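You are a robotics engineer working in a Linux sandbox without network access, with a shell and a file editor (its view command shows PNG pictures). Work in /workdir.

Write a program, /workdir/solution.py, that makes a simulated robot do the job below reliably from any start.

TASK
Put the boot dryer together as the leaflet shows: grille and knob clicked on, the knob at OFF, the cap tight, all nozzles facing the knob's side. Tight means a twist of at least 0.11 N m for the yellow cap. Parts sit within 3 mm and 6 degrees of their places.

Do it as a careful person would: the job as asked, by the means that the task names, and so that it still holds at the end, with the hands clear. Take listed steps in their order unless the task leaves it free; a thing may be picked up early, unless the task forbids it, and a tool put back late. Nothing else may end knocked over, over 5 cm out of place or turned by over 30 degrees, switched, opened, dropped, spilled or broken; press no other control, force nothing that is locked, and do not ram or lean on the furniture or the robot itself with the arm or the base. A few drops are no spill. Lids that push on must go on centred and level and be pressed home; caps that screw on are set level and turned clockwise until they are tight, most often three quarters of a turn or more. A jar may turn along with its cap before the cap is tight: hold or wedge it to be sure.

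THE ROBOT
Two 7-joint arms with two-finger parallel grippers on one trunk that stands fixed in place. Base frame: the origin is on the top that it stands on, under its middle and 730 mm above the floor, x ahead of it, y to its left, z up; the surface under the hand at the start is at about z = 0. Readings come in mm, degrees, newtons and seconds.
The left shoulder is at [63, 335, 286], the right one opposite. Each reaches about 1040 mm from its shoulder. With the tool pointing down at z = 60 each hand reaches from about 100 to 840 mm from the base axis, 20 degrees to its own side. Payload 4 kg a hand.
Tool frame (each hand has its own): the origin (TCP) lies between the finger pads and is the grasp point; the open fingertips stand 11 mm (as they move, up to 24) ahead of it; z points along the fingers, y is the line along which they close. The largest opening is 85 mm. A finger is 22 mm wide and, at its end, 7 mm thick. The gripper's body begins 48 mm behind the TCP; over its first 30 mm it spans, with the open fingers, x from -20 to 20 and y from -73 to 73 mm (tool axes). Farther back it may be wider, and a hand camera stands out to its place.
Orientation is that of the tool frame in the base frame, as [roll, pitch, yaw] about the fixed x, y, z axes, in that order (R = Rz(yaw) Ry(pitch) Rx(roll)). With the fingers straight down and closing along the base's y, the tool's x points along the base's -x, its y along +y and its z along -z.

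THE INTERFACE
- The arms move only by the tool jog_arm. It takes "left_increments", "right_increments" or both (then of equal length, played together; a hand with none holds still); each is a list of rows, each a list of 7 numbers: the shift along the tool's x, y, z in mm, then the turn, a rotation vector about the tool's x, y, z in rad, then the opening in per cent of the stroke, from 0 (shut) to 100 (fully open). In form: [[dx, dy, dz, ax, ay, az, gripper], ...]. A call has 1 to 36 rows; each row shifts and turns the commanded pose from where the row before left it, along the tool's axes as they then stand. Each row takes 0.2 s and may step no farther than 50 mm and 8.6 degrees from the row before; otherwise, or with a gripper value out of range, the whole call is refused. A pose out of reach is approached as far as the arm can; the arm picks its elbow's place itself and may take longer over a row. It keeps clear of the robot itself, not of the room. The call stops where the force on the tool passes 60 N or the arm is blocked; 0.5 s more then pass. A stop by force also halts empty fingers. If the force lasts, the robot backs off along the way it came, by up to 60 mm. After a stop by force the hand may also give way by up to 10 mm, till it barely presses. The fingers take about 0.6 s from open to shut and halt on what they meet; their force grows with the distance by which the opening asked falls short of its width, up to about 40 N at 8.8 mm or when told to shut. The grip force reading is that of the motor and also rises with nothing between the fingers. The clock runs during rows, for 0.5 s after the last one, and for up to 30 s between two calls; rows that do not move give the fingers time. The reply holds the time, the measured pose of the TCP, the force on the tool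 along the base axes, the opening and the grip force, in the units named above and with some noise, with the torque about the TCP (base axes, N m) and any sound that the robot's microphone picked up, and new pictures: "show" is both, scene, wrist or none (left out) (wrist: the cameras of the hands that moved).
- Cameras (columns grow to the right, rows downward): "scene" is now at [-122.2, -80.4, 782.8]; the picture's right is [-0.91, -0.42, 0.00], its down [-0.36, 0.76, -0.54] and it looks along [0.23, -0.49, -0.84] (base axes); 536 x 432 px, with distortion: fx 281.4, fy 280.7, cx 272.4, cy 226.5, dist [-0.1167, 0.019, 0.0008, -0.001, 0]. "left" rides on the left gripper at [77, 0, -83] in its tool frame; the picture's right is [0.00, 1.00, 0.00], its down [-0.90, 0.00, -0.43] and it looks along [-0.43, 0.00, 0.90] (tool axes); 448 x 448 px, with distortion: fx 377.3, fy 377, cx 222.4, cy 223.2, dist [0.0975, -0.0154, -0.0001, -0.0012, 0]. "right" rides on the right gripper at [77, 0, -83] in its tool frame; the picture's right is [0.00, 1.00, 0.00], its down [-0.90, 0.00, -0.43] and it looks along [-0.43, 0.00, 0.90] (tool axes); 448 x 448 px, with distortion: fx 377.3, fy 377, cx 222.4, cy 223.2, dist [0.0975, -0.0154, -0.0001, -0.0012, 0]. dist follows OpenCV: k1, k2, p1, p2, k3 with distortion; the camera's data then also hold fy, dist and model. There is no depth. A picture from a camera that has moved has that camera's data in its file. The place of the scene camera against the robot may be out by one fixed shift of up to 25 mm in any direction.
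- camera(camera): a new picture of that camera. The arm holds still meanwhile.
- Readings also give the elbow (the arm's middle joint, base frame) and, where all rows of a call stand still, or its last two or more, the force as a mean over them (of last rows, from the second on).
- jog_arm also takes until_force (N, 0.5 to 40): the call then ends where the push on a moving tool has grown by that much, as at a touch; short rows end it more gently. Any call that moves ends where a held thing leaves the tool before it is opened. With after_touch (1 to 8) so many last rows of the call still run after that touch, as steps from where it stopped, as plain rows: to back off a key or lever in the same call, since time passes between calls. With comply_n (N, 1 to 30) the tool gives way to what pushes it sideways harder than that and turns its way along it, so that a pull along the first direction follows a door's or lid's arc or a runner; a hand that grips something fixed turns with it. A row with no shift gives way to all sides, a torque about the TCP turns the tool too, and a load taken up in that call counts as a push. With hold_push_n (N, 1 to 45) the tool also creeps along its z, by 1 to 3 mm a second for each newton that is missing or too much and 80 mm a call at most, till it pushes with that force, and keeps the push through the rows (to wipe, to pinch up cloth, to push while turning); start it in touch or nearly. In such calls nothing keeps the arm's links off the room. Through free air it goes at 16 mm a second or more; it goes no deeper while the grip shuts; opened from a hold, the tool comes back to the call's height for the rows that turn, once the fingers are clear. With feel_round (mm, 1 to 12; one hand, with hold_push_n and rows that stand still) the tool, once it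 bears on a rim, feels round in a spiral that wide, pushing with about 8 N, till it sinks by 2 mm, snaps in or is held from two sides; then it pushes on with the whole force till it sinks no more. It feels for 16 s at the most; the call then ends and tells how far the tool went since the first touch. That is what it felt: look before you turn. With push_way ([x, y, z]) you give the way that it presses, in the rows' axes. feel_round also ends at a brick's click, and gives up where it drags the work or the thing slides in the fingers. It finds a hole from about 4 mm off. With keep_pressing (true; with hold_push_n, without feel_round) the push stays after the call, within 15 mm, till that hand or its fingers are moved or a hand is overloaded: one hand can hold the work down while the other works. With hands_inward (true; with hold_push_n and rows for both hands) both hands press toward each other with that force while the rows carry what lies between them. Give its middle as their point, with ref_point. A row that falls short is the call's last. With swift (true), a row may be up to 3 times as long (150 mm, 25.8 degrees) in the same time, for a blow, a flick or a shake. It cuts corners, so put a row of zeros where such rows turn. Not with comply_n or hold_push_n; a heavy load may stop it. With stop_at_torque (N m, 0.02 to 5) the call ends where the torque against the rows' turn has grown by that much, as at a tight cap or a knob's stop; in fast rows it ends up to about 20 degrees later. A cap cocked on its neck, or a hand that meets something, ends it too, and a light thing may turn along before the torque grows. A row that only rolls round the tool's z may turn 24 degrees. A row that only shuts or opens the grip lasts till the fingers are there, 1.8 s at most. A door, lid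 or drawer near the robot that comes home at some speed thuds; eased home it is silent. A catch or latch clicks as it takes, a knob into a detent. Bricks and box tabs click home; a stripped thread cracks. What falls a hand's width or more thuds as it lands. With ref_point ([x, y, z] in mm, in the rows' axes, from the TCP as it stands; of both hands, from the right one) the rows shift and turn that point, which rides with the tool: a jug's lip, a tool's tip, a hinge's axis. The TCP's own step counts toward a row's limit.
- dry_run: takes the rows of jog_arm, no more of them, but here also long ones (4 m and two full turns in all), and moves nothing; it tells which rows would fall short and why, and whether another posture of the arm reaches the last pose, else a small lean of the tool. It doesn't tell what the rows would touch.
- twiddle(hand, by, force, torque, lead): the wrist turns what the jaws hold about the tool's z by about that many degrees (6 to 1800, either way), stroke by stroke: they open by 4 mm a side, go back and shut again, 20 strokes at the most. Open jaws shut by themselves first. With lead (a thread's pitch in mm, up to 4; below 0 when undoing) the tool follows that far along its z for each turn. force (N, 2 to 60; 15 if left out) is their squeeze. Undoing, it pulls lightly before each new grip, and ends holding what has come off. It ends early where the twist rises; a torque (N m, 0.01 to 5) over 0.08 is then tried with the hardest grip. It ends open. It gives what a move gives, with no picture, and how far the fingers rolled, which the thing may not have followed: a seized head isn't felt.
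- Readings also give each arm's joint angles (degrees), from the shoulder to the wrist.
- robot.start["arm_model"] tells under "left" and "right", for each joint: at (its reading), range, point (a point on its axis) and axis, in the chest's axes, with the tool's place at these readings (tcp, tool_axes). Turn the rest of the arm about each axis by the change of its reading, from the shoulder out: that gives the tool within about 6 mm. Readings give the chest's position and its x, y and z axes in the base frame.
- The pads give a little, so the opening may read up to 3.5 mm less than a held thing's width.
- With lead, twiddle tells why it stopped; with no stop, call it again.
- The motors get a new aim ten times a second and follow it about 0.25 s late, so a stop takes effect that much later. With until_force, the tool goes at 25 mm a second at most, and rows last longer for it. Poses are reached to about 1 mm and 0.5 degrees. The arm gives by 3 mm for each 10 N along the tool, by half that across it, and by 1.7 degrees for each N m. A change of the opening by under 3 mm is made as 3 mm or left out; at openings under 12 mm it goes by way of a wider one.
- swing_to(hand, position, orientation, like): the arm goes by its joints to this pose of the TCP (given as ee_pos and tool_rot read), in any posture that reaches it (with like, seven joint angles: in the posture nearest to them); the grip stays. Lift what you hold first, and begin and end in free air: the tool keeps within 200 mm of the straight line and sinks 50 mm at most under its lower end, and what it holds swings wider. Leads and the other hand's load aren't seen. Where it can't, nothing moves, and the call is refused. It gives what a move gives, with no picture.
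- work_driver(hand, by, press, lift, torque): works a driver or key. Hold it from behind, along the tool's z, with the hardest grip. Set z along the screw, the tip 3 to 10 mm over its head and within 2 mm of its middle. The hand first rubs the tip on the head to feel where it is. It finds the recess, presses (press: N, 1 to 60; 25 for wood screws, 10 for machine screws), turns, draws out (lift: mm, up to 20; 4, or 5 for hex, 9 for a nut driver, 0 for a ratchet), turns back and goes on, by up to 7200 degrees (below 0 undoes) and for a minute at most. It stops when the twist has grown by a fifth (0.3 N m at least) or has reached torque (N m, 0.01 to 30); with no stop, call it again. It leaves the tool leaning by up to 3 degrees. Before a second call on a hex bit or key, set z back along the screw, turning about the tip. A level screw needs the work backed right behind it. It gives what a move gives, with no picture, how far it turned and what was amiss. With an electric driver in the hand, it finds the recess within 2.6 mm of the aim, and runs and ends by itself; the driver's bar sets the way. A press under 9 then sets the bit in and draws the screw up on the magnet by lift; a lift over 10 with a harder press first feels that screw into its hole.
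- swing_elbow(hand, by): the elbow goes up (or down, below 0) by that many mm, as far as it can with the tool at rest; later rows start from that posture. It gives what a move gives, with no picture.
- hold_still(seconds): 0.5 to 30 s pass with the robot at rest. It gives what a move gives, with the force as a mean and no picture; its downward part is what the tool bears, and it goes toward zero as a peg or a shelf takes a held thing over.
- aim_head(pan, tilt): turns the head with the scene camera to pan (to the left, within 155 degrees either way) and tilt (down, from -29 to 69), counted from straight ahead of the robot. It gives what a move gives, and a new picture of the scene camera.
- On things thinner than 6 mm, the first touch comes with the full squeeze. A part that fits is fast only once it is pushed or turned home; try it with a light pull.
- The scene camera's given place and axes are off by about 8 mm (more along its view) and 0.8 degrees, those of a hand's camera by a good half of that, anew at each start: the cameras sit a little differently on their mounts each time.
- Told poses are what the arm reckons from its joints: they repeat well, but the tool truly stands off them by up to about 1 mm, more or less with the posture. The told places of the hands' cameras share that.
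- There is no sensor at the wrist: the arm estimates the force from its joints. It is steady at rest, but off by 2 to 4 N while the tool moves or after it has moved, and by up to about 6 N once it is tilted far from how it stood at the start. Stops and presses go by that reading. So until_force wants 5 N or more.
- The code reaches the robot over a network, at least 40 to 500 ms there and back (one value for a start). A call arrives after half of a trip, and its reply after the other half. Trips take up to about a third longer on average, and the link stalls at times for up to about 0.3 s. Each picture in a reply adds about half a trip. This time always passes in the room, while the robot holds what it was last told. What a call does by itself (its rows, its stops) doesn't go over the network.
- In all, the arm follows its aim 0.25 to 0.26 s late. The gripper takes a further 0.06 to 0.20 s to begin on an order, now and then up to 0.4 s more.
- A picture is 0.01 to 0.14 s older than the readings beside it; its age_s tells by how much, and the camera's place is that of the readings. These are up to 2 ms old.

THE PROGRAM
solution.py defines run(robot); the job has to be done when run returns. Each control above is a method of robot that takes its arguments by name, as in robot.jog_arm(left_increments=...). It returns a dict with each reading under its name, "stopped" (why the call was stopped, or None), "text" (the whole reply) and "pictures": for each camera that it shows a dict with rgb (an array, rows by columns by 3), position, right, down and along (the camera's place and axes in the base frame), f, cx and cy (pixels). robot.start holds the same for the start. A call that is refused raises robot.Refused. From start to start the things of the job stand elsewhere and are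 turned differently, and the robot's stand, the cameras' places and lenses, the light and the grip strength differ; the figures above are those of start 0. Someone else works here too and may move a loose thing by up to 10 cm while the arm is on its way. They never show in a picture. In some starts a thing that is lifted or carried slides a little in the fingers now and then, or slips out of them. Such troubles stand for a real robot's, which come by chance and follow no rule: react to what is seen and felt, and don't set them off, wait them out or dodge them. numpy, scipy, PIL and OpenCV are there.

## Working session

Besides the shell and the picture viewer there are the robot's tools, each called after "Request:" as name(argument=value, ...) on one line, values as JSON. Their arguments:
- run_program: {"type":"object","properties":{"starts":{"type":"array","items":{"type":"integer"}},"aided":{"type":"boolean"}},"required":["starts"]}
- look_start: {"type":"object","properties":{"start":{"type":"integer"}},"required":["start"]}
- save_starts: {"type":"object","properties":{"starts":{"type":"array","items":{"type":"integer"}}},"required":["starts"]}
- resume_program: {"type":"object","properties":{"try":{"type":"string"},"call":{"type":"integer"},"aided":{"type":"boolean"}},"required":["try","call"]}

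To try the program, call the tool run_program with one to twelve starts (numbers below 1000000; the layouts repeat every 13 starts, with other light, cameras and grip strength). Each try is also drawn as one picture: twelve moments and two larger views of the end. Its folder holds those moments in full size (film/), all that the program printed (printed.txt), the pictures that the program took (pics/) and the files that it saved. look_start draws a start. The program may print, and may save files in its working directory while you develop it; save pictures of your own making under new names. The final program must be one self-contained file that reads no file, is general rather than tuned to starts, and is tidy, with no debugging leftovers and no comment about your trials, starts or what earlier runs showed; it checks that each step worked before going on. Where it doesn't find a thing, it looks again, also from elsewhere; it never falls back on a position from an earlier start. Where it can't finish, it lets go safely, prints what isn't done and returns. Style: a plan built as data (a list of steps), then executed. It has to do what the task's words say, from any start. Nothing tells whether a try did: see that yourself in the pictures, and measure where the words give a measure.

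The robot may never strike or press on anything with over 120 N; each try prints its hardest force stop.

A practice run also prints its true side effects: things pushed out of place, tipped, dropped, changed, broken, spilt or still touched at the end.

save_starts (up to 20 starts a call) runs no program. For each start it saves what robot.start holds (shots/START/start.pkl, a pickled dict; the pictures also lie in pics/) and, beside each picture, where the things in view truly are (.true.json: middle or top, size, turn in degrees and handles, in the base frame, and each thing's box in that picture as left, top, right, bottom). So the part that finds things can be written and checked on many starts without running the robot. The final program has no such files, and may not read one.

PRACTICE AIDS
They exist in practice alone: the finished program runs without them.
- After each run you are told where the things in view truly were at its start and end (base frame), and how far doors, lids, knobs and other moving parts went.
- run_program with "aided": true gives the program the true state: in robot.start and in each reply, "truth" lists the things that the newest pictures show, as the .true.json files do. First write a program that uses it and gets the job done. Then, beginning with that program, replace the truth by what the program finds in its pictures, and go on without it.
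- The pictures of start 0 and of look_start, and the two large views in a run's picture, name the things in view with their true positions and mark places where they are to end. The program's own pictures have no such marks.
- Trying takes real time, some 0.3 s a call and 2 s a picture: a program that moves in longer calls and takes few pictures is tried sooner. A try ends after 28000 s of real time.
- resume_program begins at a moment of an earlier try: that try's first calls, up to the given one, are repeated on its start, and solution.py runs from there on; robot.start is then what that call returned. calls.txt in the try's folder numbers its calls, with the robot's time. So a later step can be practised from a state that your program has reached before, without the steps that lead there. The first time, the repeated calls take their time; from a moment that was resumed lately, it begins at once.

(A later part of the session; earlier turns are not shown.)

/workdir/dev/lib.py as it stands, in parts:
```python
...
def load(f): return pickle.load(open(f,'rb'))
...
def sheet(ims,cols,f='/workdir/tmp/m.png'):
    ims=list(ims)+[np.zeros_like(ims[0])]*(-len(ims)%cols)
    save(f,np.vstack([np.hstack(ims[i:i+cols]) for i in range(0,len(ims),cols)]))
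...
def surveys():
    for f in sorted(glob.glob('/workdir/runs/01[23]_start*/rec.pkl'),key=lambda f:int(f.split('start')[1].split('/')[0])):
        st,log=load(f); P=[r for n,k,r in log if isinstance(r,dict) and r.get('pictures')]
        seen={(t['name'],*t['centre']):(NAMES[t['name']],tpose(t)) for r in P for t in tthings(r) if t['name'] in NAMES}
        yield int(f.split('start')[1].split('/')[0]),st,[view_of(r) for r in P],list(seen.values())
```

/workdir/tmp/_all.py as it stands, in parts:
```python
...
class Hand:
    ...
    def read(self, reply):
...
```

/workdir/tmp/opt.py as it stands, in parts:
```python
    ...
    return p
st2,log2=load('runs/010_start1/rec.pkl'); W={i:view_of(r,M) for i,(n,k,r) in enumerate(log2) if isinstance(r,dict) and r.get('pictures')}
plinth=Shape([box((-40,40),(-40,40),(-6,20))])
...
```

```bash
cd /workdir && cat src/50_arm.py dev/lib.py dev/rec.py dev/x_common.py dev/par.sh
```

```text
# ---------------------------------------------------------------- the arm

class Arm:
    """Kinematics of one arm, from the model in the start readings."""

    def __init__(self, start, side):
        model = start["arm_model"][side]
        chest = frame(np.array(start["chest axes"]).T, start["chest position"])
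        self.rest = np.array(model["at"])
        self.low, self.high = np.array(model["range"]).T
        self.joints = apply(chest, np.array(model["point"]))
        self.axes = np.array(model["axis"]) @ chest[:3, :3].T
        self.axes /= norm(self.axes, axis=1, keepdims=True)
        self.tool = chest @ frame(Rotation.from_matrix(np.array(model["tool_axes"]).T).as_matrix(), model["tcp"])
        self.shoulder = np.r_[self.joints[0, :2], self.joints[1, 2]]
        self.upper = norm(self.joints[3] - self.joints[1])
        self.fore = norm(self.joints[5] - self.joints[3])
        self.hand = norm(self.tool[:3, 3] - self.joints[5])

    def forward(self, angles):
        """The tool's pose, the joints' places and their axes at these joint angles."""
        turns = Rotation.from_rotvec(self.axes * np.radians(angles - self.rest)[:, None]).as_matrix()
        rotation, offset, joints, axes = np.eye(3), np.zeros(3), np.empty((7, 3)), np.empty((7, 3))
        for i in range(7):
            joints[i], axes[i] = rotation @ self.joints[i] + offset, rotation @ self.axes[i]
            rotation = rotation @ turns[i]
            offset = joints[i] - rotation @ self.joints[i]
        return frame(rotation, offset) @ self.tool, joints, axes

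    def track(self, angles, pose, moving=np.ones(7), rounds=4):
        """Joint angles for a pose by least motion, as the robot picks them; None if out of reach."""
        for _ in range(rounds + 1):
            tool, joints, axes = self.forward(angles)
            error = np.r_[(pose[:3, 3] - tool[:3, 3]) / 1000, tool[:3, :3] @ rotation_vector(inv(tool) @ pose)]
            if norm(error) < 1e-3:
                return angles
            jacobian = np.r_[np.cross(axes, tool[:3, 3] - joints).T / 1000, axes.T] * moving
            step = np.degrees(jacobian.T @ np.linalg.solve(jacobian @ jacobian.T + 1e-5 * np.eye(6), error))
            angles = angles + step * min(1, 25 / np.abs(step).max())
        return None

    def room(self, angles):
        """Degrees left to the nearest joint limit; a nearly straight elbow counts as a limit."""
        return min((angles - self.low).min(), (self.high - angles).min(), angles[3] - 10)

    def posture(self, pose, swivel=0):
        """Elbow-up joint angles of the right arm for a pose, or None."""
        wrist = pose[:3, 3] - self.hand * pose[:3, 2] - self.shoulder
        span = norm(wrist)
        cosine = (span ** 2 - self.upper ** 2 - self.fore ** 2) / (2 * self.upper * self.fore)
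        if not -0.85 < cosine < 0.995:
            return None
        bend = np.arccos(cosine)
        heading = np.degrees(np.arctan2(wrist[1], wrist[0]))
        lean = np.arccos(wrist[2] / span) - np.arctan2(self.fore * np.sin(bend), self.upper + self.fore * cosine)
        local = turn(Y, -np.degrees(lean + bend)) @ turn(Z, -heading) @ pose @ turn(Z, 180)
        sideways = np.degrees(np.arctan2(local[1, 2], local[0, 2]))
        pitch = np.degrees(np.arccos(np.clip(local[2, 2], -1, 1)))
        roll = turn(Y, -pitch) @ turn(Z, -sideways) @ local
        seed = np.array([heading, np.degrees(lean), 0, np.degrees(bend), -sideways, pitch,
                         -np.degrees(np.arctan2(roll[1, 0], roll[0, 0]))])
        seed[[0, 2]] += swivel * np.array([np.cos(lean), 1])
        angles = self.track(seed, pose, np.array([1, 1, 0, 1, 1, 1, 1]), 12)
        return None if angles is None else (angles + 180) % 360 - 180

    def follow(self, angles, poses):
        """Joint angles along a path of poses, or None where a joint would run out."""
        trail, least = [], min(2.0, self.room(angles) - 0.5)
        for pose in poses:
            angles = self.track(angles, pose)
            if angles is None or self.room(angles) < least:
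                return None
            trail.append(angles)
        return trail


class Hand:
    """Sends one hand's moves to the robot and keeps its latest readings."""

    def __init__(self, robot, side):
        self.robot, self.side = robot, side
        self.arm = Arm(robot.start, side)
        self.opening = 85.0
        self.mount = np.eye(4)
        self.read(robot.start)

    def read(self, reply):
        self.reply = reply
        rotation = Rotation.from_euler("xyz", reply[self.side + "_tool_rot"], degrees=True).as_matrix()
        self.pose = frame(rotation, reply[self.side + "_ee_pos"])
        self.angles = np.array(reply[self.side + "_joint angles"], float)
        self.width = reply[self.side + "_gripper_width"]
        self.force = np.array(reply[self.side + "_ft_force"], float)
        return reply["stopped"]

    def call(self, control, **arguments):
        return self.read(getattr(self.robot, control)(**arguments))

    def jog(self, poses, **options):
        """Moves through poses, one a row; returns why the robot stopped, or None."""
        steps = [inv(a) @ b for a, b in zip([self.pose] + poses, poses)]
        rows = [[*map(float, step[:3, 3]), *map(float, rotation_vector(step)), float(self.opening / 0.85)]
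                for step in steps]
        for first in range(0, len(rows), 36):
            stopped = self.call("jog_arm", **{self.side + "_increments": rows[first:first + 36]}, **options)
            if stopped:
                return stopped
        return None

    def go(self, pose, step=35, degrees=7, **options):
        return self.jog(between(self.pose, pose, step, degrees), **options)

    def settle(self, pose, tolerance=0.4):
        """Goes to a pose close by and trims off what the arm falls short."""
        for _ in range(3):
            distance, swing = gap(self.pose, pose)
            if distance < tolerance and swing < 0.3:
                break
            stopped = self.jog(between(self.pose, pose, 10, 4) + [pose])
            if stopped:
                return stopped
        return None

    def grip(self, opening):
        self.opening = float(np.clip(opening, 0, 85))
        self.jog([self.pose] * 2)

    def swing(self, pose, angles):
        orientation = Rotation.from_matrix(pose[:3, :3]).as_euler("xyz", degrees=True)
        return self.call("swing_to", hand=self.side, position=pose[:3, 3].tolist(),
                         orientation=orientation.tolist(), like=angles.tolist())

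    def look(self):
        self.jog([self.pose], show="wrist")
        return View(self.reply["pictures"][self.side], self.pose, self.width, self.mount)

import glob,pickle,sys,os
_src=''.join(open(f).read() for f in sorted(glob.glob('/workdir/src/*.py')))
open('/workdir/tmp/_all.py','w').write(_src)
exec(compile(_src,'/workdir/tmp/_all.py','exec'))
np.set_printoptions(precision=2,suppress=True,linewidth=200)
def load(f): return pickle.load(open(f,'rb'))
def tool_of(r,h='right'): return frame(Rotation.from_euler('xyz',r[h+'_tool_rot'],degrees=True).as_matrix(),r[h+'_ee_pos'])
def view_of(r,mount=np.eye(4)): return View(r['pictures']['right'],tool_of(r),r['right_gripper_width'],mount)
def vec(T): return np.r_[T[:3,3],np.degrees(rotation_vector(T))]
def save(f,im): cv2.imwrite(f,np.ascontiguousarray(im[...,::-1]))
def draw(v,items,sc=1,obst=()):
    im=cv2.resize(v.rgb,None,fx=sc,fy=sc,interpolation=cv2.INTER_CUBIC)
    for shape,pose in items:
        pts,_,miss,st=v.match(shape,pose,2,obst)
        for p,m,s in zip(v.project(pts) if len(pts) else [],miss,st):
            q=(p+.5)*sc-.5; cv2.circle(im,(int(round(q[0])),int(round(q[1]))),1,(0,255,0) if abs(m)<1 and s>.5 else (255,0,0),-1)
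    return im
def sheet(ims,cols,f='/workdir/tmp/m.png'):
    ims=list(ims)+[np.zeros_like(ims[0])]*(-len(ims)%cols)
    save(f,np.vstack([np.hstack(ims[i:i+cols]) for i in range(0,len(ims),cols)]))
NAMES={'fan housing':HOUSING,'white filter':FILTER,'blue grille':GRILLE,'green scent capsule':CAPSULE,'yellow cap':CAP,'timer knob':KNOB,'air duct':DUCT,'blue shoe nozzle':SHOE,'orange boot nozzle':BOOT}
def tthings(r):
    t=r.get('truth') or []; return t['things'] if isinstance(t,dict) else t
def tpose(t):
    k=NAMES[t['name']]; c=t['centre']
    return shift(c[0],c[1],t['foot_top_z'][0])@turn(Z,t['yaw']-90)@shift(-22.3*(k is BOOT),0,0)
def surveys():
    for f in sorted(glob.glob('/workdir/runs/01[23]_start*/rec.pkl'),key=lambda f:int(f.split('start')[1].split('/')[0])):
        st,log=load(f); P=[r for n,k,r in log if isinstance(r,dict) and r.get('pictures')]
        seen={(t['name'],*t['centre']):(NAMES[t['name']],tpose(t)) for r in P for t in tthings(r) if t['name'] in NAMES}
        yield int(f.split('start')[1].split('/')[0]),st,[view_of(r) for r in P],list(seen.values())


# ---- development wrapper (not part of the final program)
_plain_run = run
class _Rec:
    def __init__(s, robot):
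        s._r=robot; s.start=robot.start; s.Refused=robot.Refused; s.log=[]
    def __getattr__(s, name):
        f=getattr(s._r,name)
        def g(**kw):
            try: r=f(**kw)
            except s.Refused as e:
                s.log.append((name,kw,str(e))); print('   #%d REFUSED'%len(s.log),name,e); raise
            s.log.append((name,kw,r))
            if r.get('stopped') or r.get('heard') or name in('twiddle',):
                extra=[l for l in r['text'].split('\n') if not l.startswith(('left_','right_','right joints allow','chest','head','time','pictures','truth'))]
                print('   #%d t=%.0f'%(len(s.log),r.get('time',0)),name,' | '.join(extra)[:260])
            return r
        return g
def run(robot):
    import pickle,time
    rec=_Rec(robot); t=time.process_time()
    try: _plain_run(rec)
    finally:
        pickle.dump((robot.start,rec.log),open('rec.pkl','wb'))
        print('calls',len(rec.log),'cpu %.0f'%(time.process_time()-t))

np.set_printoptions(precision=1,suppress=True,linewidth=200)
NAMES={'fan housing':HOUSING,'white filter':FILTER,'blue grille':GRILLE,'green scent capsule':CAPSULE,'yellow cap':CAP,'timer knob':KNOB,'air duct':DUCT,'blue shoe nozzle':SHOE,'orange boot nozzle':BOOT}
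def vec(T): return np.r_[T[:3,3],np.degrees(rotation_vector(T))]
def tthings(r):
    t=r.get('truth') or []; return t['things'] if isinstance(t,dict) else t
def tpose(t):
    k=NAMES[t['name']]; c=t['centre']
    return shift(c[0],c[1],t['foot_top_z'][0])@turn(Z,t['yaw']-90)@shift(-23*(k is BOOT),0,0)
def sw(h,T):
    q=h.arm.posture(T)
    if q is None: print('NO IK',vec(T)); q=h.angles
    h.swing(T,q)
def up(h,z):
    if h.pose[2,3]<z-1: h.go(raised(h.pose,z-h.pose[2,3]))
def park(robot):
    L=Hand(robot,'left'); up(L,380); L.go(shift(470,300,380)@frame(L.pose[:3,:3]),45)
def aim(t,dist,yaw=0,tilt=-20):
    T=pointing_down((0,0,0),yaw,tilt); return shift(*(np.array(t)-apply(T,np.array([77-.431*dist,0,-83+.902*dist]))))@T
def survey(h):
    seen={};V=[]
    up(h,340)
    for y in(-930,-720,-510,-300,-100):
        sw(h,pointing_down((280,y,345),0,-20)); V.append(h.look())
        for t in tthings(h.reply):
            if t['name'] in NAMES: seen[(t['name'],*t['centre'])]=(NAMES[t['name']],tpose(t))
    H=[p for k,p in seen.values() if k is HOUSING][0]
    C=[V[1],V[2]]
    c=apply(H,np.array([0,0,DECK]))
    for yaw,tilt,d in((-100,-10,330),(40,-20,330),(-20,15,240)):
        sw(h,aim(c,d,yaw,tilt)); C.append(h.look())
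    H,h.mount=calibrate(C,H,np.eye(4)); H,h.mount=calibrate(C,H,h.mount)
    print('housing',vec(H),'mount',vec(h.mount)*[1,1,1,10,10,10],support(HOUSING.shape,H,C))
    return H,list(seen.values())
#!/bin/bash
# runs a script twice (arg 0 / 1) in parallel
export OMP_NUM_THREADS=1 OPENBLAS_NUM_THREADS=1
python3 $1 0 $2 > /workdir/tmp/o0.txt 2>&1 & sleep 0.7; python3 $1 1 $2 > /workdir/tmp/o1.txt 2>&1; wait; cat /workdir/tmp/o0.txt /workdir/tmp/o1.txt
```

```bash
cd /workdir && cat tmp/a.py tmp/b.py tmp/d14.py dev/x1.py dev/x2.py dev/x4.py; cat tmp/o0.txt tmp/o1.txt
```

```text
exec(open('/workdir/dev/lib.py').read())
import time
CNT={FILTER:1,GRILLE:1,CAPSULE:1,CAP:1,KNOB:1,DUCT:6,SHOE:2,BOOT:2}
for s,st,V,seen in surveys():
    if s%2!=int(sys.argv[1]): continue
    t=time.process_time()
    Ht=[p for k,p in seen if k is HOUSING][0]
    c=likely_poses(HOUSING,placements(HOUSING,[np.eye(4)],grid((80,460),(-1060,40),10)),V[:5],8,6)
    c=[fit(HOUSING.shape,p,V[:5],(15,15,5,0,0,6),reaches=(10,8,6,4,3)) for p in c]; b=[belief(HOUSING,p,V[:5]) for p in c]; H=c[int(np.argmax(b))]
    e0=vec(inv(Ht)@H)
    H=raised(H,-H[2,3]); CV=[V[i] for i in(1,2,5,6,7)]; H,M=calibrate(CV,H,np.eye(4)); H,M=calibrate(CV,H,M)
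    for v in V: v.remount(M)
    print(s,'H',np.array(b),e0[[0,1,2,5]],vec(inv(Ht)@H)[[0,1,2,5]],'%.2f'%belief(HOUSING,H,CV),'t %.1f'%(time.process_time()-t))
    spots=grid((80,460),(-1060,40),5); spots=spots[HOUSING.shape.distance(apply(inv(H),spots+10*Z))>10]
    line=''
    for k,n in CNT.items():
        t=time.process_time()
        c=likely_poses(k,placements(k,[k.upright],spots),V[:5],4,4*n+4)
        R=[]
        for p in c:
            ob=[(HOUSING.rough,H)]+[(HOLDER,p)]*k.spigot
            p=fit(k.shape,p,V[:5],ON_SURFACE,obstacles=ob); R.append((belief(k,p,V[:5],ob),p))
        R.sort(key=lambda r:-r[0]); K=[]
        for b,p in R:
            if all(norm(apply(p,k.shape.centre)-apply(q,k.shape.centre))>30 for _,q in K): K.append((b,p))
        err=[]
        for b,p in K[:n]:
            if k.pointer: p=aim_pointer(p,V[:5])
            al=k.alike if not k.pointer else [np.eye(4)]
            g=min((gap(p,q@a) for kk,q in seen if kk is k for a in al),key=sum); err.append(g)
        err=np.max(err,0)
        line+=' %s %.2f/%.2f e%.1f,%.0f (%.0fs)'%(k.name[:4],K[n-1][0] if len(K)>=n else 0,K[n][0] if len(K)>n else 0,*err,time.process_time()-t)
    print('   ',line,flush=True)
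exec(open('/workdir/dev/lib.py').read())
ims=[]
for s,st,V,seen in surveys():
    if s not in(17,18,19,23,13,22,24): continue
    Ht=[p for k,p in seen if k is HOUSING][0]; CV=[V[i] for i in(1,2,5,6,7)]; H,M=calibrate(CV,Ht,np.eye(4))
    for v in V: v.remount(M)
    spots=grid((80,460),(-1060,40),5); spots=spots[HOUSING.shape.distance(apply(inv(H),spots+10*Z))>10]
    for k in (FILTER,KNOB,DUCT):
        R=[]
        for p in likely_poses(k,placements(k,[k.upright],spots),V[:5],4,8 if k is not DUCT else 24):
            ob=[(HOUSING.rough,H)]+[(HOLDER,p)]*k.spigot
            p=fit(k.shape,p,V[:5],ON_SURFACE,obstacles=ob)
            if min(gap(p,q)[0] for kk,q in seen if kk is k)>20: R.append((belief(k,p,V[:5],ob),p))
        b,p=max(R,key=lambda r:r[0]); c=apply(p,k.shape.centre)
        v=min(V[:5],key=lambda v:abs(v.eye[1]-c[1])); im=np.pad(draw(v,[(k.shape,p)],2),((150,150),(150,150),(0,0))); u=(v.project(c)*2).astype(int).clip(0,890)
        im=im[u[1]:u[1]+300,u[0]:u[0]+300].copy(); cv2.putText(im,'%d %s %.2f n%d'%(s,k.name,b,support(k.shape,p,V[:5])[1]),(5,20),0,.6,(255,0,255),2); ims.append(im)
sheet(ims,6)
exec(open('/workdir/dev/lib.py').read())
st,log=load('runs/014_start1/rec.pkl')
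P=[r for n,k,r in log if isinstance(r,dict) and r.get('pictures')]
V=[view_of(r) for r in P]
H=shift(212,-505,0)@turn(Z,-3); C=[V[i] for i in (1,2,5,6,7,16,18,28,30,41)]
H,M=calibrate(C[:5],H,np.eye(4)); H,M=calibrate(C[:5],H,M)
for v in V: v.remount(M)
def ortho(v,T,y,xr=(-40,80),zr=(-10,120),s=6):
    xs=np.arange(*xr,1/s); zs=np.arange(*zr,1/s)[::-1]
    g=np.stack(np.broadcast_arrays(xs[None],y,zs[:,None]),-1)
    im=cv2.remap(v.rgb,v.project(apply(T,g)).astype(np.float32),None,cv2.INTER_CUBIC)
    o=im.copy()
    for x in range(xr[0],xr[1],10): cv2.line(o,((x-xr[0])*s,0),((x-xr[0])*s,9999),(255,255,255),1); cv2.putText(im,str(x),((x-xr[0])*s,12),0,.4,(255,0,0),1)
    for z in range(zr[0],zr[1],10): cv2.line(o,(0,(zr[1]-z)*s),(9999,(zr[1]-z)*s),(255,255,255),1); cv2.putText(im,str(z),(0,(zr[1]-z)*s),0,.4,(255,0,0),1)
    return (im*.75+o*.25).astype(np.uint8)
def best(kind,c,views,R):
    out=[]
    for yaw in range(0,360,8):
        T=shift(*c)@turn(Z,yaw)@R@shift(*-kind.shape.centre)
        T=fit(kind.shape,T,views,(5,5,0,0,0,8)); out.append((support(kind.shape,T,views)[0],T))
    return max(out,key=lambda o:o[0])
def run(robot):
    park(robot); h=Hand(robot,'right'); H,seen=survey(h)
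    def tell(tag): print(tag,'z %.1f'%h.pose[2,3],'w',h.width,'F',h.force,'T',h.reply['right_wrist_torque'],h.reply.get('sound'))
    def truth(name,v=None):
        print('   truth',[(t['centre'],t['yaw'],t['tilt'],t['foot_top_z']) for t in tthings(h.reply) if NAMES.get(t['name']) is name and abs(t['centre'][1]-H[1,3])<170])
    def pick(kind,G,w,P=None):
        if P is None: P=[p for k,p in seen if k is kind][0]
        T=P@G; up(h,220); sw(h,raised(T,max(90,220-T[2,3]))); h.go(raised(T,100)); v=h.look()
        c=[tpose(t) for t in tthings(h.reply) if NAMES.get(t['name']) is kind]; P2=min(c,key=lambda p:norm(p[:3,3]-P[:3,3]))
        if norm(P2[:3,3]-P[:3,3])>3: print('MOVED',vec(P),vec(P2)); return pick(kind,G,w,P2)
        P2=fit(kind.shape,P,[v],(3,3,0,0,0,3*(kind.symmetry>0))); print(kind.name,vec(P),vec(P2),support(kind.shape,P2,[v]))
        T=P2@G; h.grip(w); h.go(raised(T,25)); h.settle(T); h.grip(0); tell('gripped'); h.look(); G=inv(P2)@h.pose
        h.go(raised(h.pose,30),5); up(h,220); return G
    def over(T,d):
        sw(h,raised(T,max(220-T[2,3],d))); h.go(raised(T,d)); h.settle(raised(T,d)); h.look(); print('goal z %.1f'%T[2,3])
    def leave(kind,w):
        h.grip(w); h.go(raised(h.pose,100)); h.look(); truth(kind)
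    G=pick(FILTER,pointing_down((0,0,30),-90),70); T=H@shift(*RECESS,DECK)@G
    over(T,20); h.go(raised(T,-20),2,until_force=6); tell('touch'); leave(FILTER,60)
    G=pick(GRILLE,pointing_down((0,0,35),-90),35); T=H@shift(*RECESS,DECK)@G
    over(T,15); h.go(raised(T,-20),1.5,until_force=6); tell('touch')
    for i in range(7):
        h.go(raised(h.pose,-1.5*(i+1)),1.5,until_force=40); tell('push')
        if h.force[2]>32: break
    h.go(raised(h.pose,3),1.5); tell('back'); h.go(raised(h.pose,2),1); tell('pull')
    leave(GRILLE,35)
    G=pick(CAPSULE,pointing_down((0,0,50),0)if 0 else inv(frame([p for k,p in seen if k is CAPSULE][0][:3,:3]))@pointing_down((0,0,52),0),50); G=frame(pointing_down((0,0,0))[:3,:3],(0,0,52)); T=H@shift(*NECK,76)@G
    over(T,15); h.go(raised(T,-50),2,until_force=6); tell('touch'); leave(CAPSULE,50)
    G=pick(CAP,inv(frame([p for k,p in seen if k is CAP][0][:3,:3]))@pointing_down((0,0,30),0),70); G=pointing_down((0,0,30),60); T=H@shift(*NECK,76)@G
    over(T,20); h.go(raised(T,-20),1.5,until_force=6); tell('touch')
    for i in range(10):
        s=h.jog([h.pose@turn(Z,a) for a in(6,12,18,24)],hold_push_n=6,stop_at_torque=0.15); tell('turn %d'%(24*(i+1)))
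        if s: break
    h.call('twiddle',hand='right',by=720,torque=0.16,lead=3); tell('twiddled')
    leave(CAP,70)
    G=pick(KNOB,pointing_down((0,0,28),-50),65); T=H@shift(*SHAFT,76)@G
    over(T,15); h.go(raised(T,-20),1,until_force=6); tell('touch')
    for i in range(7):
        h.go(raised(h.pose,-1.5*(i+1)),1.5,until_force=40); tell('push')
        if h.force[2]>32: break
    leave(KNOB,65)
    D=sorted([p for k,p in seen if k is DUCT],key=lambda p:-p[1,3])
    G=pick(DUCT,pointing_down((0,0,86),0),58,D[0]); T=H@shift(*SOCKETS[1],DECK-SPIGOT)@G
    over(T,40); h.go(raised(T,-8),2,until_force=6); tell('touch'); h.go(raised(h.pose,-8),2,until_force=20); tell('push');leave(DUCT,58)
    S=sorted([p for k,p in seen if k is SHOE],key=lambda p:p[1,3])
    G=pick(SHOE,pointing_down((8,0,88),0,28),58,S[0]); T=H@shift(*SOCKETS[1],DECK-SPIGOT+DUCT_RISE)@G
    up(h,290);over(T,90); h.settle(raised(T,35));h.look(); h.go(raised(T,-8),2,until_force=6); tell('touch'); h.go(raised(h.pose,-8),2,until_force=20); tell('push');leave(SHOE,58)
def run(robot):
    h=Hand(robot,'right'); h.opening=0
    def tell(tag): print(tag,'t',h.reply['time'],vec(h.pose)[:3],'w',h.width,'F',h.force,'T',h.reply['right_wrist_torque'])
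    def truth(name):
        print('   truth',[(t['centre'],t['yaw'],t['tilt'],t['foot_top_z']) for t in tthings(h.reply) if NAMES.get(t['name']) is name])
    tell('start')
    if h.width>36:
        h.jog([h.pose]*3,hold_push_n=10,feel_round=3); tell('felt'); h.look(); truth(CAP)
        h.call('twiddle',hand='right',by=1080,torque=0.17,lead=3); tell('tw'); h.opening=h.width; h.look(); truth(CAP); truth(HOUSING)
        for tq in(0.17,0.25,0.35,0.5):
            h.call('twiddle',hand='right',by=120,torque=tq,lead=3); tell('tw %g'%tq); h.opening=h.width; h.look(); truth(CAP); truth(HOUSING)
    else:
        h.jog([h.pose]*3,hold_push_n=30,feel_round=3); tell('felt'); h.look(); truth(KNOB); truth(HOUSING)
        T=h.pose
        for a in(0,4,-8,20,-16):
            if a: h.settle(T); h.grip(0); h.jog([T@turn(Z,a*k/4) for k in(1,2,3,4)]+[T@turn(Z,a)]*2); tell('turn %d'%a)
            h.grip(50); h.go(raised(T,20)); h.look(); truth(KNOB); truth(HOUSING)
def run(robot):
    park(robot); h=Hand(robot,'right'); H,seen=survey(h)
    def around(c,L):
        for yaw,tilt,d in L:
            T=aim(c,d,yaw,tilt); q=h.arm.posture(T)
            if q is None or h.arm.room(q)<2: print('skip',yaw,tilt); continue
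            up(h,200); sw(h,raised(T,max(0,200-T[2,3]))); h.go(T); h.jog([T]); h.look()
    def lay(kind,P,G,spot,yaw,roll):
        T=P@G; up(h,240); sw(h,raised(T,240-T[2,3])); h.grip(58); h.go(T@shift(0,0,-100)); h.look(); h.go(T@shift(0,0,-20)); h.settle(T); h.look(); h.grip(0); h.look()
        h.go(raised(h.pose,30),5); up(h,240); h.look()
        Q=shift(*spot)@turn(Z,yaw)@turn(X,roll); T=Q@G
        sw(h,raised(T,240-T[2,3])); h.look(); h.go(T); h.look(); h.grip(85); h.go(raised(h.pose,120)); h.look()
        t=[t for t in tthings(h.reply) if NAMES.get(t['name']) is kind]; t=min(t,key=lambda t:norm(np.array(t['centre'])-spot)); print(t)
        around(t['centre'],[(0,-25,230),(-60,10,220),(40,20,220),(-120,0,220),(0,30,220)])
    B=sorted([p for k,p in seen if k is BOOT],key=lambda p:p[1,3]); S=sorted([p for k,p in seen if k is SHOE],key=lambda p:p[1,3]); D=sorted([p for k,p in seen if k is DUCT],key=lambda p:-p[1,3])
    g=[p for k,p in seen if k is GRILLE][0]
    around(g[:3,3]+[0,0,10],[(0,-25,200),(-60,30,200),(0,35,200),(-100,30,200)])
    lay(BOOT,B[0],pointing_down((14,0,84),0,28),(350,-560,16),0,-40)
    lay(SHOE,S[0],pointing_down((8,0,88),0,28),(370,-450,16),0,-40)
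    lay(DUCT,D[0],pointing_down((0,0,86),0,0),(380,-260,16),0,-40)
    print('elbow',h.reply['right_elbow'],h.angles)
    h.go(pointing_down((380,-800,250))); print('elbow',h.reply['right_elbow'],h.angles)
    h.call('swing_elbow',hand='right',by=200); print('elbow',h.reply['right_elbow'],h.angles,h.reply['time'],vec(h.pose),h.reply['text'][-300:])
    h.go(pointing_down((300,-250,250),0,20)); print('elbow',h.reply['right_elbow'],h.angles,h.reply['time'])
    h.call('swing_elbow',hand='right',by=200); print('elbow',h.reply['right_elbow'],h.angles,h.reply['time'],vec(h.pose))
/workdir/tmp/_all.py:568: RuntimeWarning: invalid value encountered in divide
  redness += np.clip(2 * red / (green + blue) - 1.12, 0, 1).mean(0) / len(views)
14 H [0.59 0.36 0.36 0.37 0.21 0.24] [-1.79 -5.24 -1.11 -0.15] [-0.61 -0.6   0.62  0.01] 0.84 t 27.4
     filt 0.81/0.50 e0.6,0 (4s) gril 0.86/0.00 e3.8,0 (1s) caps 0.85/0.00 e1.0,4 (0s) cap 0.88/0.00 e0.9,5 (0s) knob 0.91/0.46 e1.4,nan (0s) duct 0.89/0.55 e0.9,0 (3s) shoe 0.87/0.55 e1.9,2 (2s) boot 0.83/0.34 e1.7,0 (2s)
16 H [0.77 0.34 0.77 0.27 0.28 0.19] [-0.23  2.53 -4.48  0.24] [ 0.37  0.4  -0.83  0.28] 0.82 t 25.1
     filt 0.91/0.64 e1.1,1 (4s) gril 0.65/0.00 e2.8,0 (1s) caps 0.92/0.00 e1.1,5 (0s) cap 0.88/0.35 e1.2,6 (0s) knob 0.79/0.52 e1.2,nan (0s) duct 0.80/0.49 e2.2,1 (3s) shoe 0.78/0.60 e2.0,1 (2s) boot 0.81/0.59 e1.9,0 (2s)
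18 H [0.8  0.46 0.8  0.29 0.31 0.32] [ -1.69  -3.47 -10.4   -0.41] [ 0.1  -1.03 -0.63 -0.42] 0.88 t 14.8
     filt 0.82/0.71 e2.0,1 (4s) gril 0.87/0.00 e2.8,0 (1s) caps 0.97/0.00 e1.7,1 (0s) cap 0.90/0.00 e2.1,6 (0s) knob 0.83/0.45 e1.1,nan (0s) duct 0.89/0.48 e1.8,1 (3s) shoe 0.86/0.57 e2.2,1 (2s) boot 0.84/0.00 e2.1,0 (2s)
20 H [0.68 0.68 0.46 0.32 0.29 0.23] [-5.82  3.18  2.02  0.55] [-0.26  0.49  0.92  0.4 ] 0.83 t 16.3
     filt 0.72/0.43 e1.3,1 (4s) gril 0.81/0.00 e2.0,0 (1s) caps 0.90/0.00 e1.6,1 (0s) cap 0.87/0.00 e1.9,0 (0s) knob 0.81/0.50 e0.9,nan (0s) duct 0.83/0.22 e1.7,1 (3s) shoe 0.86/0.60 e1.4,1 (2s) boot 0.84/0.00 e2.2,1 (2s)
22 H [0.69 0.69 0.26 0.25 0.34 0.14] [ 2.26 -1.51 -0.76  0.45] [-0.77  0.39  0.75  0.4 ] 0.82 t 30.7
     filt 0.79/0.49 e0.8,1 (4s) gril 0.86/0.00 e3.7,0 (1s) caps 0.84/0.00 e2.1,3 (0s) cap 0.83/0.00 e0.8,1 (0s) knob 0.81/0.55 e1.3,nan (0s) duct 0.89/0.51 e1.5,1 (3s) shoe 0.89/0.51 e1.8,1 (2s) boot 0.75/0.65 e1.6,0 (2s)
24 H [0.7  0.46 0.7  0.39 0.26 0.37] [ 2.83  5.26 -5.74  0.13] [ 0.83  0.21 -0.33  0.05] 0.86 t 13.9
     filt 0.82/0.53 e1.2,0 (4s) gril 0.88/0.00 e2.4,1 (1s) caps 0.90/0.00 e1.1,2 (0s) cap 0.97/0.00 e0.5,7 (0s) knob 0.86/0.54 e0.6,nan (0s) duct 0.92/0.45 e1.5,0 (3s) shoe 0.80/0.65 e1.4,2 (2s) boot 0.84/0.42 e0.9,0 (2s)
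/workdir/tmp/_all.py:568: RuntimeWarning: invalid value encountered in divide
  redness += np.clip(2 * red / (green + blue) - 1.12, 0, 1).mean(0) / len(views)
13 H [0.83 0.29 0.39 0.39 0.27 0.25] [-8.05 -5.08 -1.82  0.35] [-0.16 -1.71 -1.69  0.25] 0.89 t 30.7
     filt 0.77/0.42 e1.5,2 (4s) gril 0.89/0.00 e1.2,0 (1s) caps 0.83/0.00 e2.5,0 (0s) cap 0.82/0.00 e3.3,4 (0s) knob 0.77/0.64 e2.1,nan (0s) duct 0.90/0.58 e2.7,0 (3s) shoe 0.79/0.56 e1.6,3 (2s) boot 0.85/0.62 e2.8,0 (2s)
15 H [0.69 0.38 0.37 0.41 0.41 0.31] [ 5.38 -3.31 -7.67 -0.15] [ 0.04 -0.41  0.67 -0.25] 0.81 t 31.7
     filt 0.79/0.43 e0.8,0 (4s) gril 0.85/0.00 e2.4,0 (1s) caps 0.87/0.00 e1.2,6 (0s) cap 0.95/0.00 e1.0,5 (0s) knob 0.81/0.51 e0.7,nan (0s) duct 0.87/0.44 e0.7,1 (3s) shoe 0.88/0.58 e0.8,1 (2s) boot 0.76/0.55 e1.5,1 (2s)
17 H [0.76 0.34 0.76 0.4  0.25 0.32] [-1.93 -2.32  2.68 -0.08] [-0.45  0.22  1.51 -0.13] 0.90 t 10.9
     filt 0.88/0.79 e1.0,1 (4s) gril 0.85/0.00 e3.7,0 (1s) caps 0.87/0.00 e2.3,1 (0s) cap 0.87/0.00 e2.8,1 (0s) knob 0.78/0.52 e2.0,nan (0s) duct 0.88/0.48 e1.7,0 (3s) shoe 0.84/0.53 e1.4,1 (2s) boot 0.83/0.00 e2.8,1 (2s)
19 H [0.79 0.4  0.28 0.37 0.44 0.27] [ 1.87  4.26  3.11 -0.37] [-0.03  0.23 -0.48 -0.4 ] 0.88 t 19.1
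     filt 0.89/0.66 e0.9,0 (4s) gril 0.86/0.00 e2.0,0 (1s) caps 0.93/0.00 e1.0,6 (0s) cap 0.89/0.00 e0.8,1 (0s) knob 0.86/0.58 e1.4,nan (0s) duct 0.91/0.50 e0.9,0 (3s) shoe 0.83/0.51 e1.7,2 (2s) boot 0.87/0.54 e1.8,0 (2s)
21 H [0.71 0.66 0.24 0.34 0.45 0.25] [ 1.4   5.54 -5.76 -0.22] [-0.47  0.19  0.51 -0.03] 0.90 t 24.9
     filt 0.71/0.52 e0.5,1 (4s) gril 0.72/0.00 e1.7,0 (1s) caps 0.92/0.00 e1.0,7 (0s) cap 0.92/0.00 e1.1,3 (0s) knob 0.83/0.55 e1.2,nan (0s) duct 0.91/0.40 e1.3,1 (3s) shoe 0.59/0.00 e606.6,74 (2s) boot 0.81/0.00 e1.3,1 (2s)
23 H [0.76 0.26 0.34 0.42 0.3  0.31] [-2.36 -3.92  3.58 -0.01] [0.35 0.22 1.42 0.03] 0.88 t 22.3
     filt 0.73/0.66 e1.3,1 (4s) gril 0.85/0.00 e4.8,0 (1s) caps 0.87/0.00 e1.8,1 (0s) cap 0.91/0.00 e1.9,2 (0s) knob 0.91/0.54 e0.8,nan (0s) duct 0.86/0.52 e2.3,1 (3s) shoe 0.82/0.53 e1.3,2 (2s) boot 0.80/0.30 e1.5,0 (2s)
25 H [0.7  0.33 0.39 0.31 0.27 0.2 ] [-0.65  0.12 -6.42  0.55] [-0.07 -0.9   0.16  0.56] 0.82 t 32.4
     filt 0.73/0.38 e1.5,0 (4s) gril 0.86/0.00 e3.5,0 (1s) caps 0.85/0.00 e0.9,3 (0s) cap 0.87/0.00 e0.9,2 (0s) knob 0.83/0.50 e0.7,nan (0s) duct 0.79/0.54 e1.4,1 (3s) shoe 0.86/0.50 e1.3,2 (2s) boot 0.72/0.47 e0.8,0 (2s)
```

View /workdir/start0/pics/000_scene.png

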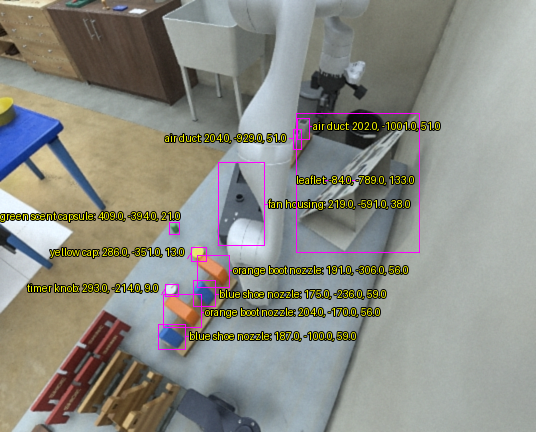

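```bash
cd /workdir && cat > tmp/c.py <<'E'
exec(open('/workdir/dev/lib.py').read())
ims=[]
for s,st,V,T in surveys():
    if s in (13,17,20,23):
        ims+=[cv2.resize(v.rgb,(340,340),interpolation=cv2.INTER_AREA) for v in V[:5]]
sheet(ims,5)
E
python3 tmp/c.py
```

```text
(no output)
```

View /workdir/tmp/m.png

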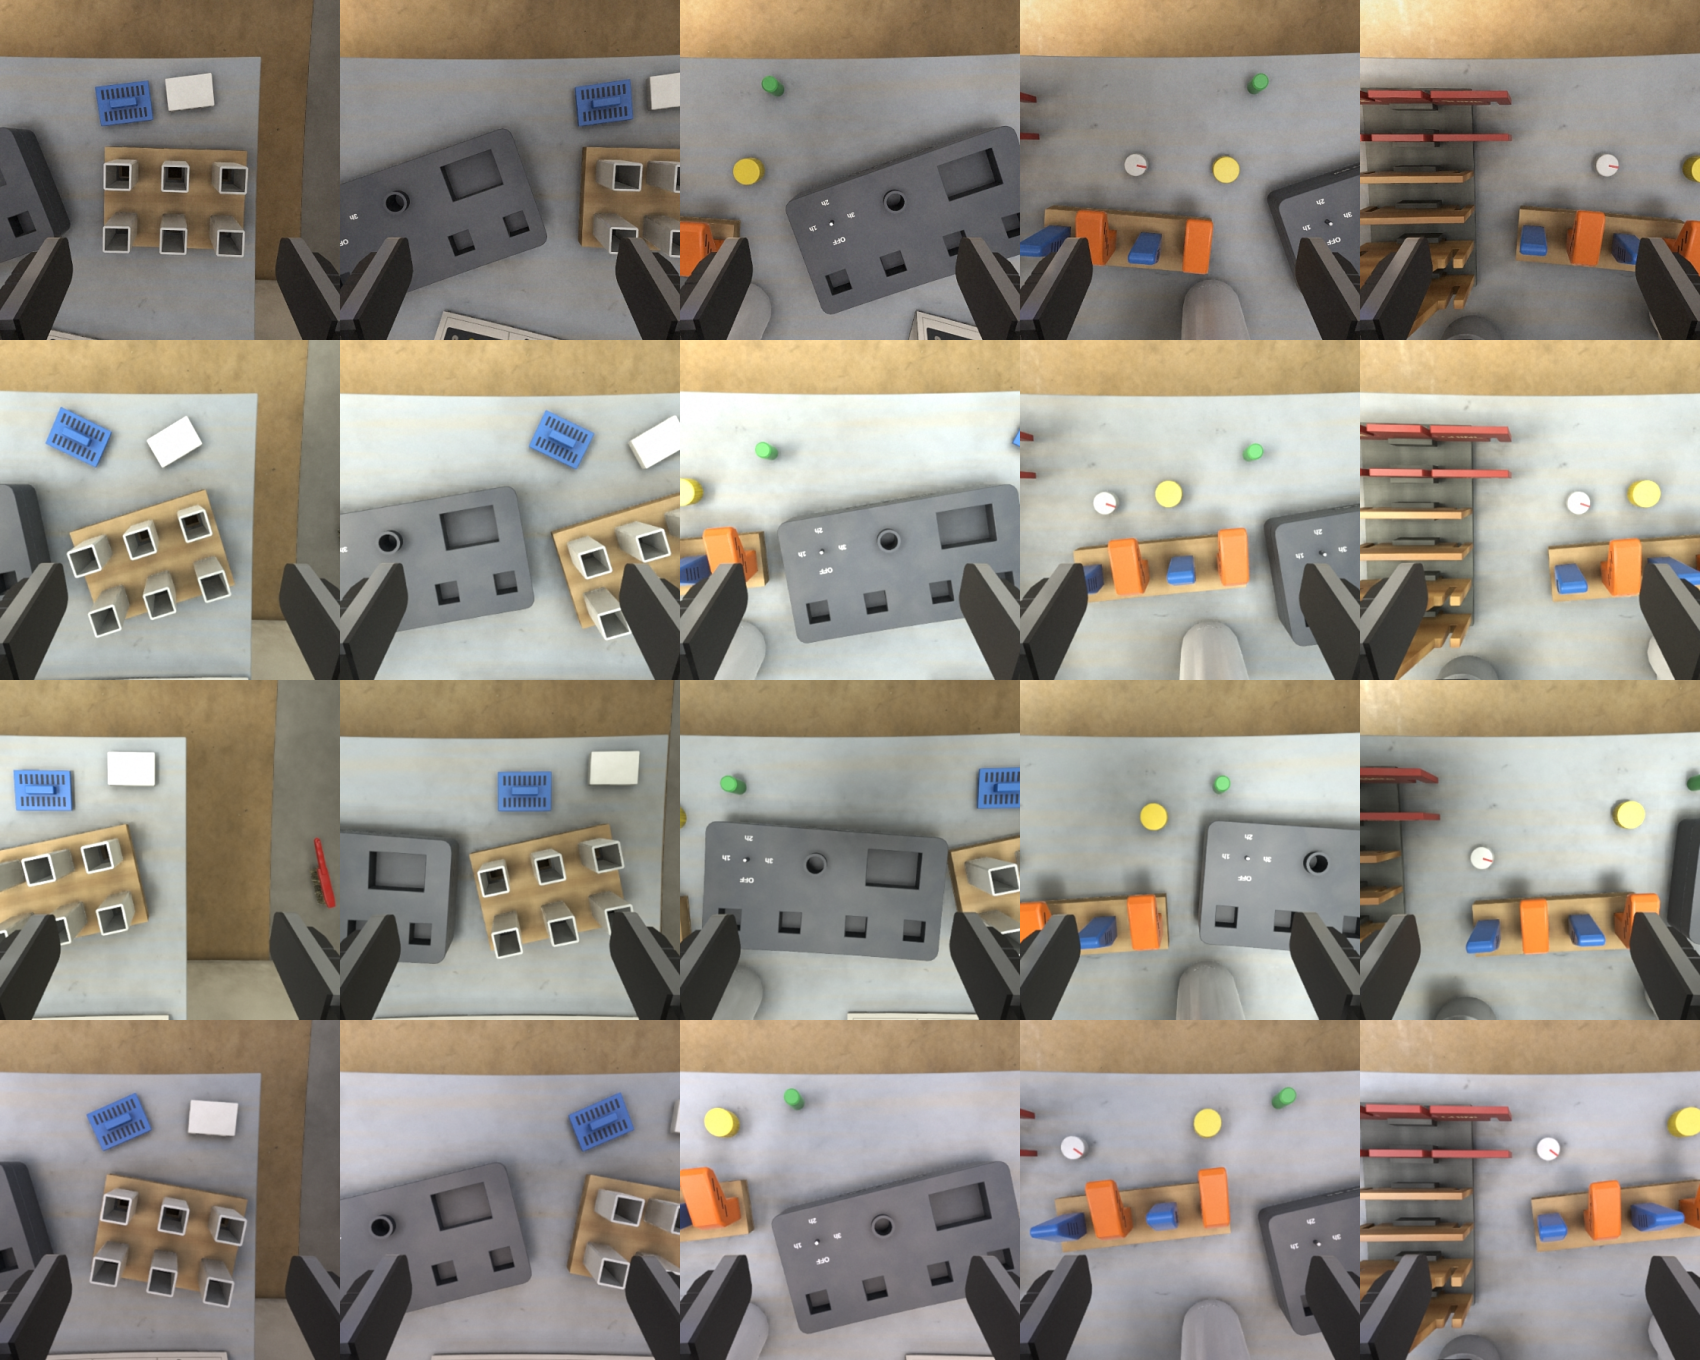

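```bash
cd /workdir && cat > tmp/c.py <<'E'
exec(open('/workdir/dev/lib.py').read())
for d in ('009_start0','010_start1','011_start1','015_start1','016_start1','014_start1'):
    if not os.path.exists('runs/%s/rec.pkl'%d): print(d,'no rec'); continue
    st,log=load('runs/%s/rec.pkl'%d)
    S=set()
    for n,k,r in log:
        if isinstance(r,dict):
            if r.get('stopped') or r.get('heard'): S.add((n,str(r.get('stopped'))[:150],repr(r.get('heard'))))
        else: S.add((n,r[:150]))
    print(d); [print('  ',s) for s in S]
print([k for k in r])
E
python3 tmp/c.py; grep -n -i -B2 -A6 "left the tool" runs/009_start0/printed.txt | cut -c1-220 | head -30; cat runs/010_start1/printed.txt | cut -c1-170 | grep -v truth | head -70
```

```text
009_start0 no rec
010_start1
   ('twiddle', 'the twist at the wrist rose to the torque asked for', 'None')
   ('jog_arm', "stopped in row 18 (right hand): the force on the tool changed by as much as was asked; the commanded pose now lies on the row's line, as far along as ", 'None')
   ('jog_arm', 'stopped in row 4 (right hand): the torque grew by the amount asked; the commanded pose is now the measured one', 'None')
   ('jog_arm', "stopped in row 22 (right hand): the force on the tool changed by as much as was asked; the commanded pose now lies on the row's line, as far along as ", 'None')
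   ('jog_arm', "stopped in row 13 (right hand): the force on the tool changed by as much as was asked; the commanded pose now lies on the row's line, as far along as ", 'None')
   ('jog_arm', "stopped in row 16 (right hand): the force on the tool changed by as much as was asked; the commanded pose now lies on the row's line, as far along as ", 'None')
   ('jog_arm', "stopped in row 4 (right hand): the force on the tool changed by as much as was asked; the commanded pose now lies on the row's line, as far along as t", 'None')
   ('jog_arm', 'None', "'snap'")
   ('jog_arm', "stopped in row 24 (right hand): the force on the tool changed by as much as was asked; the commanded pose now lies on the row's line, as far along as ", 'None')
011_start1
   ('jog_arm', 'stopped in row 3 (right hand): it sank and bears again, or is held from two sides; the commanded pose is now the measured one', "'snap'")
015_start1
   ('twiddle', 'the twist at the wrist rose to the torque asked for', 'None')
   ('jog_arm', 'stopped in row 3 (right hand): it sank and bears again, or is held from two sides; the commanded pose is now the measured one', 'None')
016_start1
   ('jog_arm', 'stopped in row 3 (right hand): it sank and bears again, or is held from two sides; the commanded pose is now the measured one', "'snap'")
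014_start1
['stopped', 'text', 'time', 'left_ee_pos', 'left_tool_rot', 'left_ft_force', 'left_wrist_torque', 'left_gripper_width', 'left_grip_force', 'left_joint angles', 'left_elbow', 'right_ee_pos', 'right_tool_rot', 'right_ft_force', 'right_wrist_torque', 'right_gripper_width', 'right_grip_force', 'right_joint angles', 'right_elbow', 'right hand out of reach, approached as far as the arm can', 'chest position', 'chest axes', 'head pan, tilt', 'truth', 'pictures']
135-swing [400.1, -359.8, 209.4] [-41.3, 35.3, -2.2, 105.0, -38.2, 83.1, 149.4] None
136-   want [ 400 -360  210] [-40.  35.  -0. 105. -39.  84. 151.] 0.0 dt 7.4
137:swing [269.9, -191.7, 205.6] [24.0, 1.0, -9.8, 126.5, 0.9, 53.1, -5.5] stopped (right hand): the held thing left the tool; the commanded pose is now the measured one
138-   want [ 185. -168.  200.] [ 28.  14.  -0. 123. -17.  70. -23.] 0.0 dt 9.2
139-move right [ 185. -168.  125.] err [-0.7  0.2 -0.1] 0.1 [36.0, 7.3, -18.4, 142.1, 5.1, 31.9, -29.7]
140-move right [ 185. -168.   90.] err [ 0.5 -0.4  0.1] 0.1 [24.4, 17.1, -33.7, 145.1, 25.0, 23.3, -51.4]
141-grip 65 55.2 0.1
142-move right [ 185. -168.  200.] err [ 0.1  0.2 -0.6] 0.1 [4.7, -5.8, -42.9, 132.6, -4.5, 52.3, -15.7]
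housing [ 211.9 -504.7    0.5   -0.    -0.    -3.2] mount [-3.3  1.7  5.8  2.2  0.7  0.7] (np.float64(0.823165027169376), 1697)
filter [ 336. -796.    0.    0.    0.  -16.] [ 336.1 -794.4   -0.    -0.     0.   -15.9] (np.float64(0.9208184861968983), 54)
gripped z 30.2 w 46.7 F [-0.7 -0.3 -1.2] T [-0.06, -0.13, -0.04] None
goal z 94.7
   #36 t=94 jog_arm right joints allow a turn about the tool's z of: [210.0, -290.0] | stopped in row 18 (right hand): the force on the tool changed by as much as was ask
touch z 86.7 w 46.7 F [ 0.2 -0.8  0.8] T [-0.12, 0.07, -0.01] None
grille [ 385. -686.    0.    0.    0.  -16.] [ 384.7 -687.    -0.     0.    -0.   -16. ] (np.float64(0.6392005068237095), 96)
gripped z 35.1 w 12.2 F [ 0.1 -0.1 -1.8] T [-0.12, 0.03, -0.08] None
goal z 99.6
   #59 t=129 jog_arm right joints allow a turn about the tool's z of: [210.0, -290.0] | stopped in row 13 (right hand): the force on the tool changed by as much as was as
touch z 100.2 w 12.2 F [-0.1  0.6  0. ] T [-0.24, 0.03, 0.02] None
push z 100.1 w 12.2 F [-0.4  0.5  1.9] T [-0.18, -0.03, 0.09] None
push z 100.1 w 12.2 F [-0.5  1.3  9.2] T [-0.12, -0.08, 0.01] None
push z 100.1 w 12.2 F [-2.   3.5 21.4] T [-0.03, 0.01, 0.15] None
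push z 100.0 w 12.2 F [-3.4  6.1 35.8] T [-0.09, 0.17, 0.08] None
back z 99.9 w 12.2 F [-2.8  5.1 28.8] T [-0.15, 0.14, 0.16] None
pull z 99.9 w 12.2 F [-2.1  4.3 24. ] T [-0.15, 0.09, 0.12] None
capsule [ 420. -315.    0.    0.    0.   26.] [ 419.  -314.3    0.     0.    -0.    26. ] (np.float64(0.8187168087997808), 40)
gripped z 52.3 w 21.8 F [ 0.9 -1.   0.7] T [-0.04, 0.24, -0.01] None
goal z 128.5
   #88 t=176 jog_arm right joints allow a turn about the tool's z of: [310.0, -240.0] | stopped in row 24 (right hand): the force on the tool changed by as much as was as
touch z 100.2 w 21.8 F [-0.3  0.   1.5] T [-0.01, -0.02, 0.16] None
cap [ 275. -136.    0.    0.    0.  -10.] [ 274.4 -135.     0.    -0.    -0.   -10. ] (np.float64(0.8708441302779074), 44)
gripped z 29.6 w 38.4 F [ 0.  -0.9 -0.2] T [0.03, 0.06, 0.01] None
goal z 106.5
   #111 t=220 jog_arm right joints allow a turn about the tool's z of: [360.0, -180.0] | stopped in row 16 (right hand): the force on the tool changed by as much as was a
touch z 105.4 w 38.4 F [-1.8  0.2  0.9] T [-0.05, -0.12, 0.13] None
turn 24 z 100.9 w 38.4 F [-2.4 -1.6  0.2] T [-0.19, -0.04, 0.04] None
turn 48 z 100.7 w 38.4 F [-2.1 -0.8  7.8] T [0.05, -0.17, -0.03] None
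   #114 t=225 jog_arm right joints allow a turn about the tool's z of: [310.0, -240.0] | stopped in row 4 (right hand): the torque grew by the amount asked; the commanded
turn 72 z 100.5 w 38.4 F [-0.5 -1.2  1. ] T [0.03, -0.02, 0.13] None
   #115 t=281 twiddle fingers rolled: 661.0 | strokes: 6 | stopped: the twist at the wrist rose to the torque asked for
twiddled z 94.4 w 57.3 F [ 0.8 -1.  -0.6] T [0.16, 0.25, 0.0] None
knob [ 353. -100.    0.    0.    0.   39.] [352.  -99.7   0.   -0.    0.   37.6] (np.float64(0.8979585133926298), 50)
gripped z 28.3 w 33.6 F [-1.5  1.1 -0.6] T [0.03, -0.16, 0.07] None
goal z 104.8
   #138 t=323 jog_arm right joints allow a turn about the tool's z of: [150.0, -320.0] | stopped in row 18 (right hand): the force on the tool changed by as much as was a
touch z 104.0 w 33.6 F [-0.1 -1.7 -0.9] T [0.11, -0.04, 0.09] None
push z 104.0 w 33.6 F [-0.6 -1.8  2.3] T [0.15, -0.05, 0.08] None
push z 104.0 w 33.6 F [-2.9 -0.8 12.3] T [0.25, -0.05, 0.07] None
push z 103.2 w 33.6 F [-5.6 -0.7 26.5] T [-0.1, 0.02, 0.19] None
push z 93.2 w 33.3 F [-0.4  1.4 13.4] T [-0.2, -0.25, 0.06] None
push z 90.7 w 33.3 F [-4.   2.8 28.2] T [0.01, 0.14, 0.12] None
push z 88.4 w 33.3 F [-7.4  2.8 35.1] T [0.21, -0.02, 0.06] None
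duct [ 217. -731.    6.    0.    0.    5.] [ 216.6 -730.3    6.    -0.    -0.     5. ] (np.float64(0.8520828202897782), 96)
gripped z 92.1 w 34.9 F [ 0.8 -2.   0.1] T [0.05, 0.02, -0.01] None
goal z 128.6
   #167 t=375 jog_arm right joints allow a turn about the tool's z of: [340.0, -220.0] | stopped in row 22 (right hand): the force on the tool changed by as much as was a
touch z 131.0 w 34.9 F [ 1.  -1.  -0.4] T [-0.04, -0.03, 0.12] None
   #168 t=377 jog_arm right joints allow a turn about the tool's z of: [340.0, -220.0] | stopped in row 4 (right hand): the force on the tool changed by as much as was as
push z 131.0 w 34.9 F [ 0.5 -2.   0.9] T [0.1, -0.02, 0.1] None
shoe nozzle [ 165. -159.    6.    0.    0.   19.] [ 164.8 -159.8    6.     0.    -0.    22.6] (np.float64(0.433628666129526), 57)
gripped z 94.0 w 33.6 F [-0.3 -1.6  0.5] T [0.22, -0.08, 0.06] None
goal z 198.5
   #194 t=422 jog_arm right joints allow a turn about the tool's z of: [320.0, -210.0] | stopped in row 18 (right hand): the force on the tool changed by as much as was a
touch z 202.9 w 33.6 F [ 1.  -1.7 -0.8] T [0.19, 0.01, -0.03] None
   #195 t=424 jog_arm right joints allow a turn about the tool's z of: [320.0, -210.0] | stopped in row 4 (right hand): the force on the tool changed by as much as was as
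push z 202.9 w 33.6 F [-0.6 -0.6  0.5] T [0.13, -0.27, 0.03] None
calls 198 cpu 3
```

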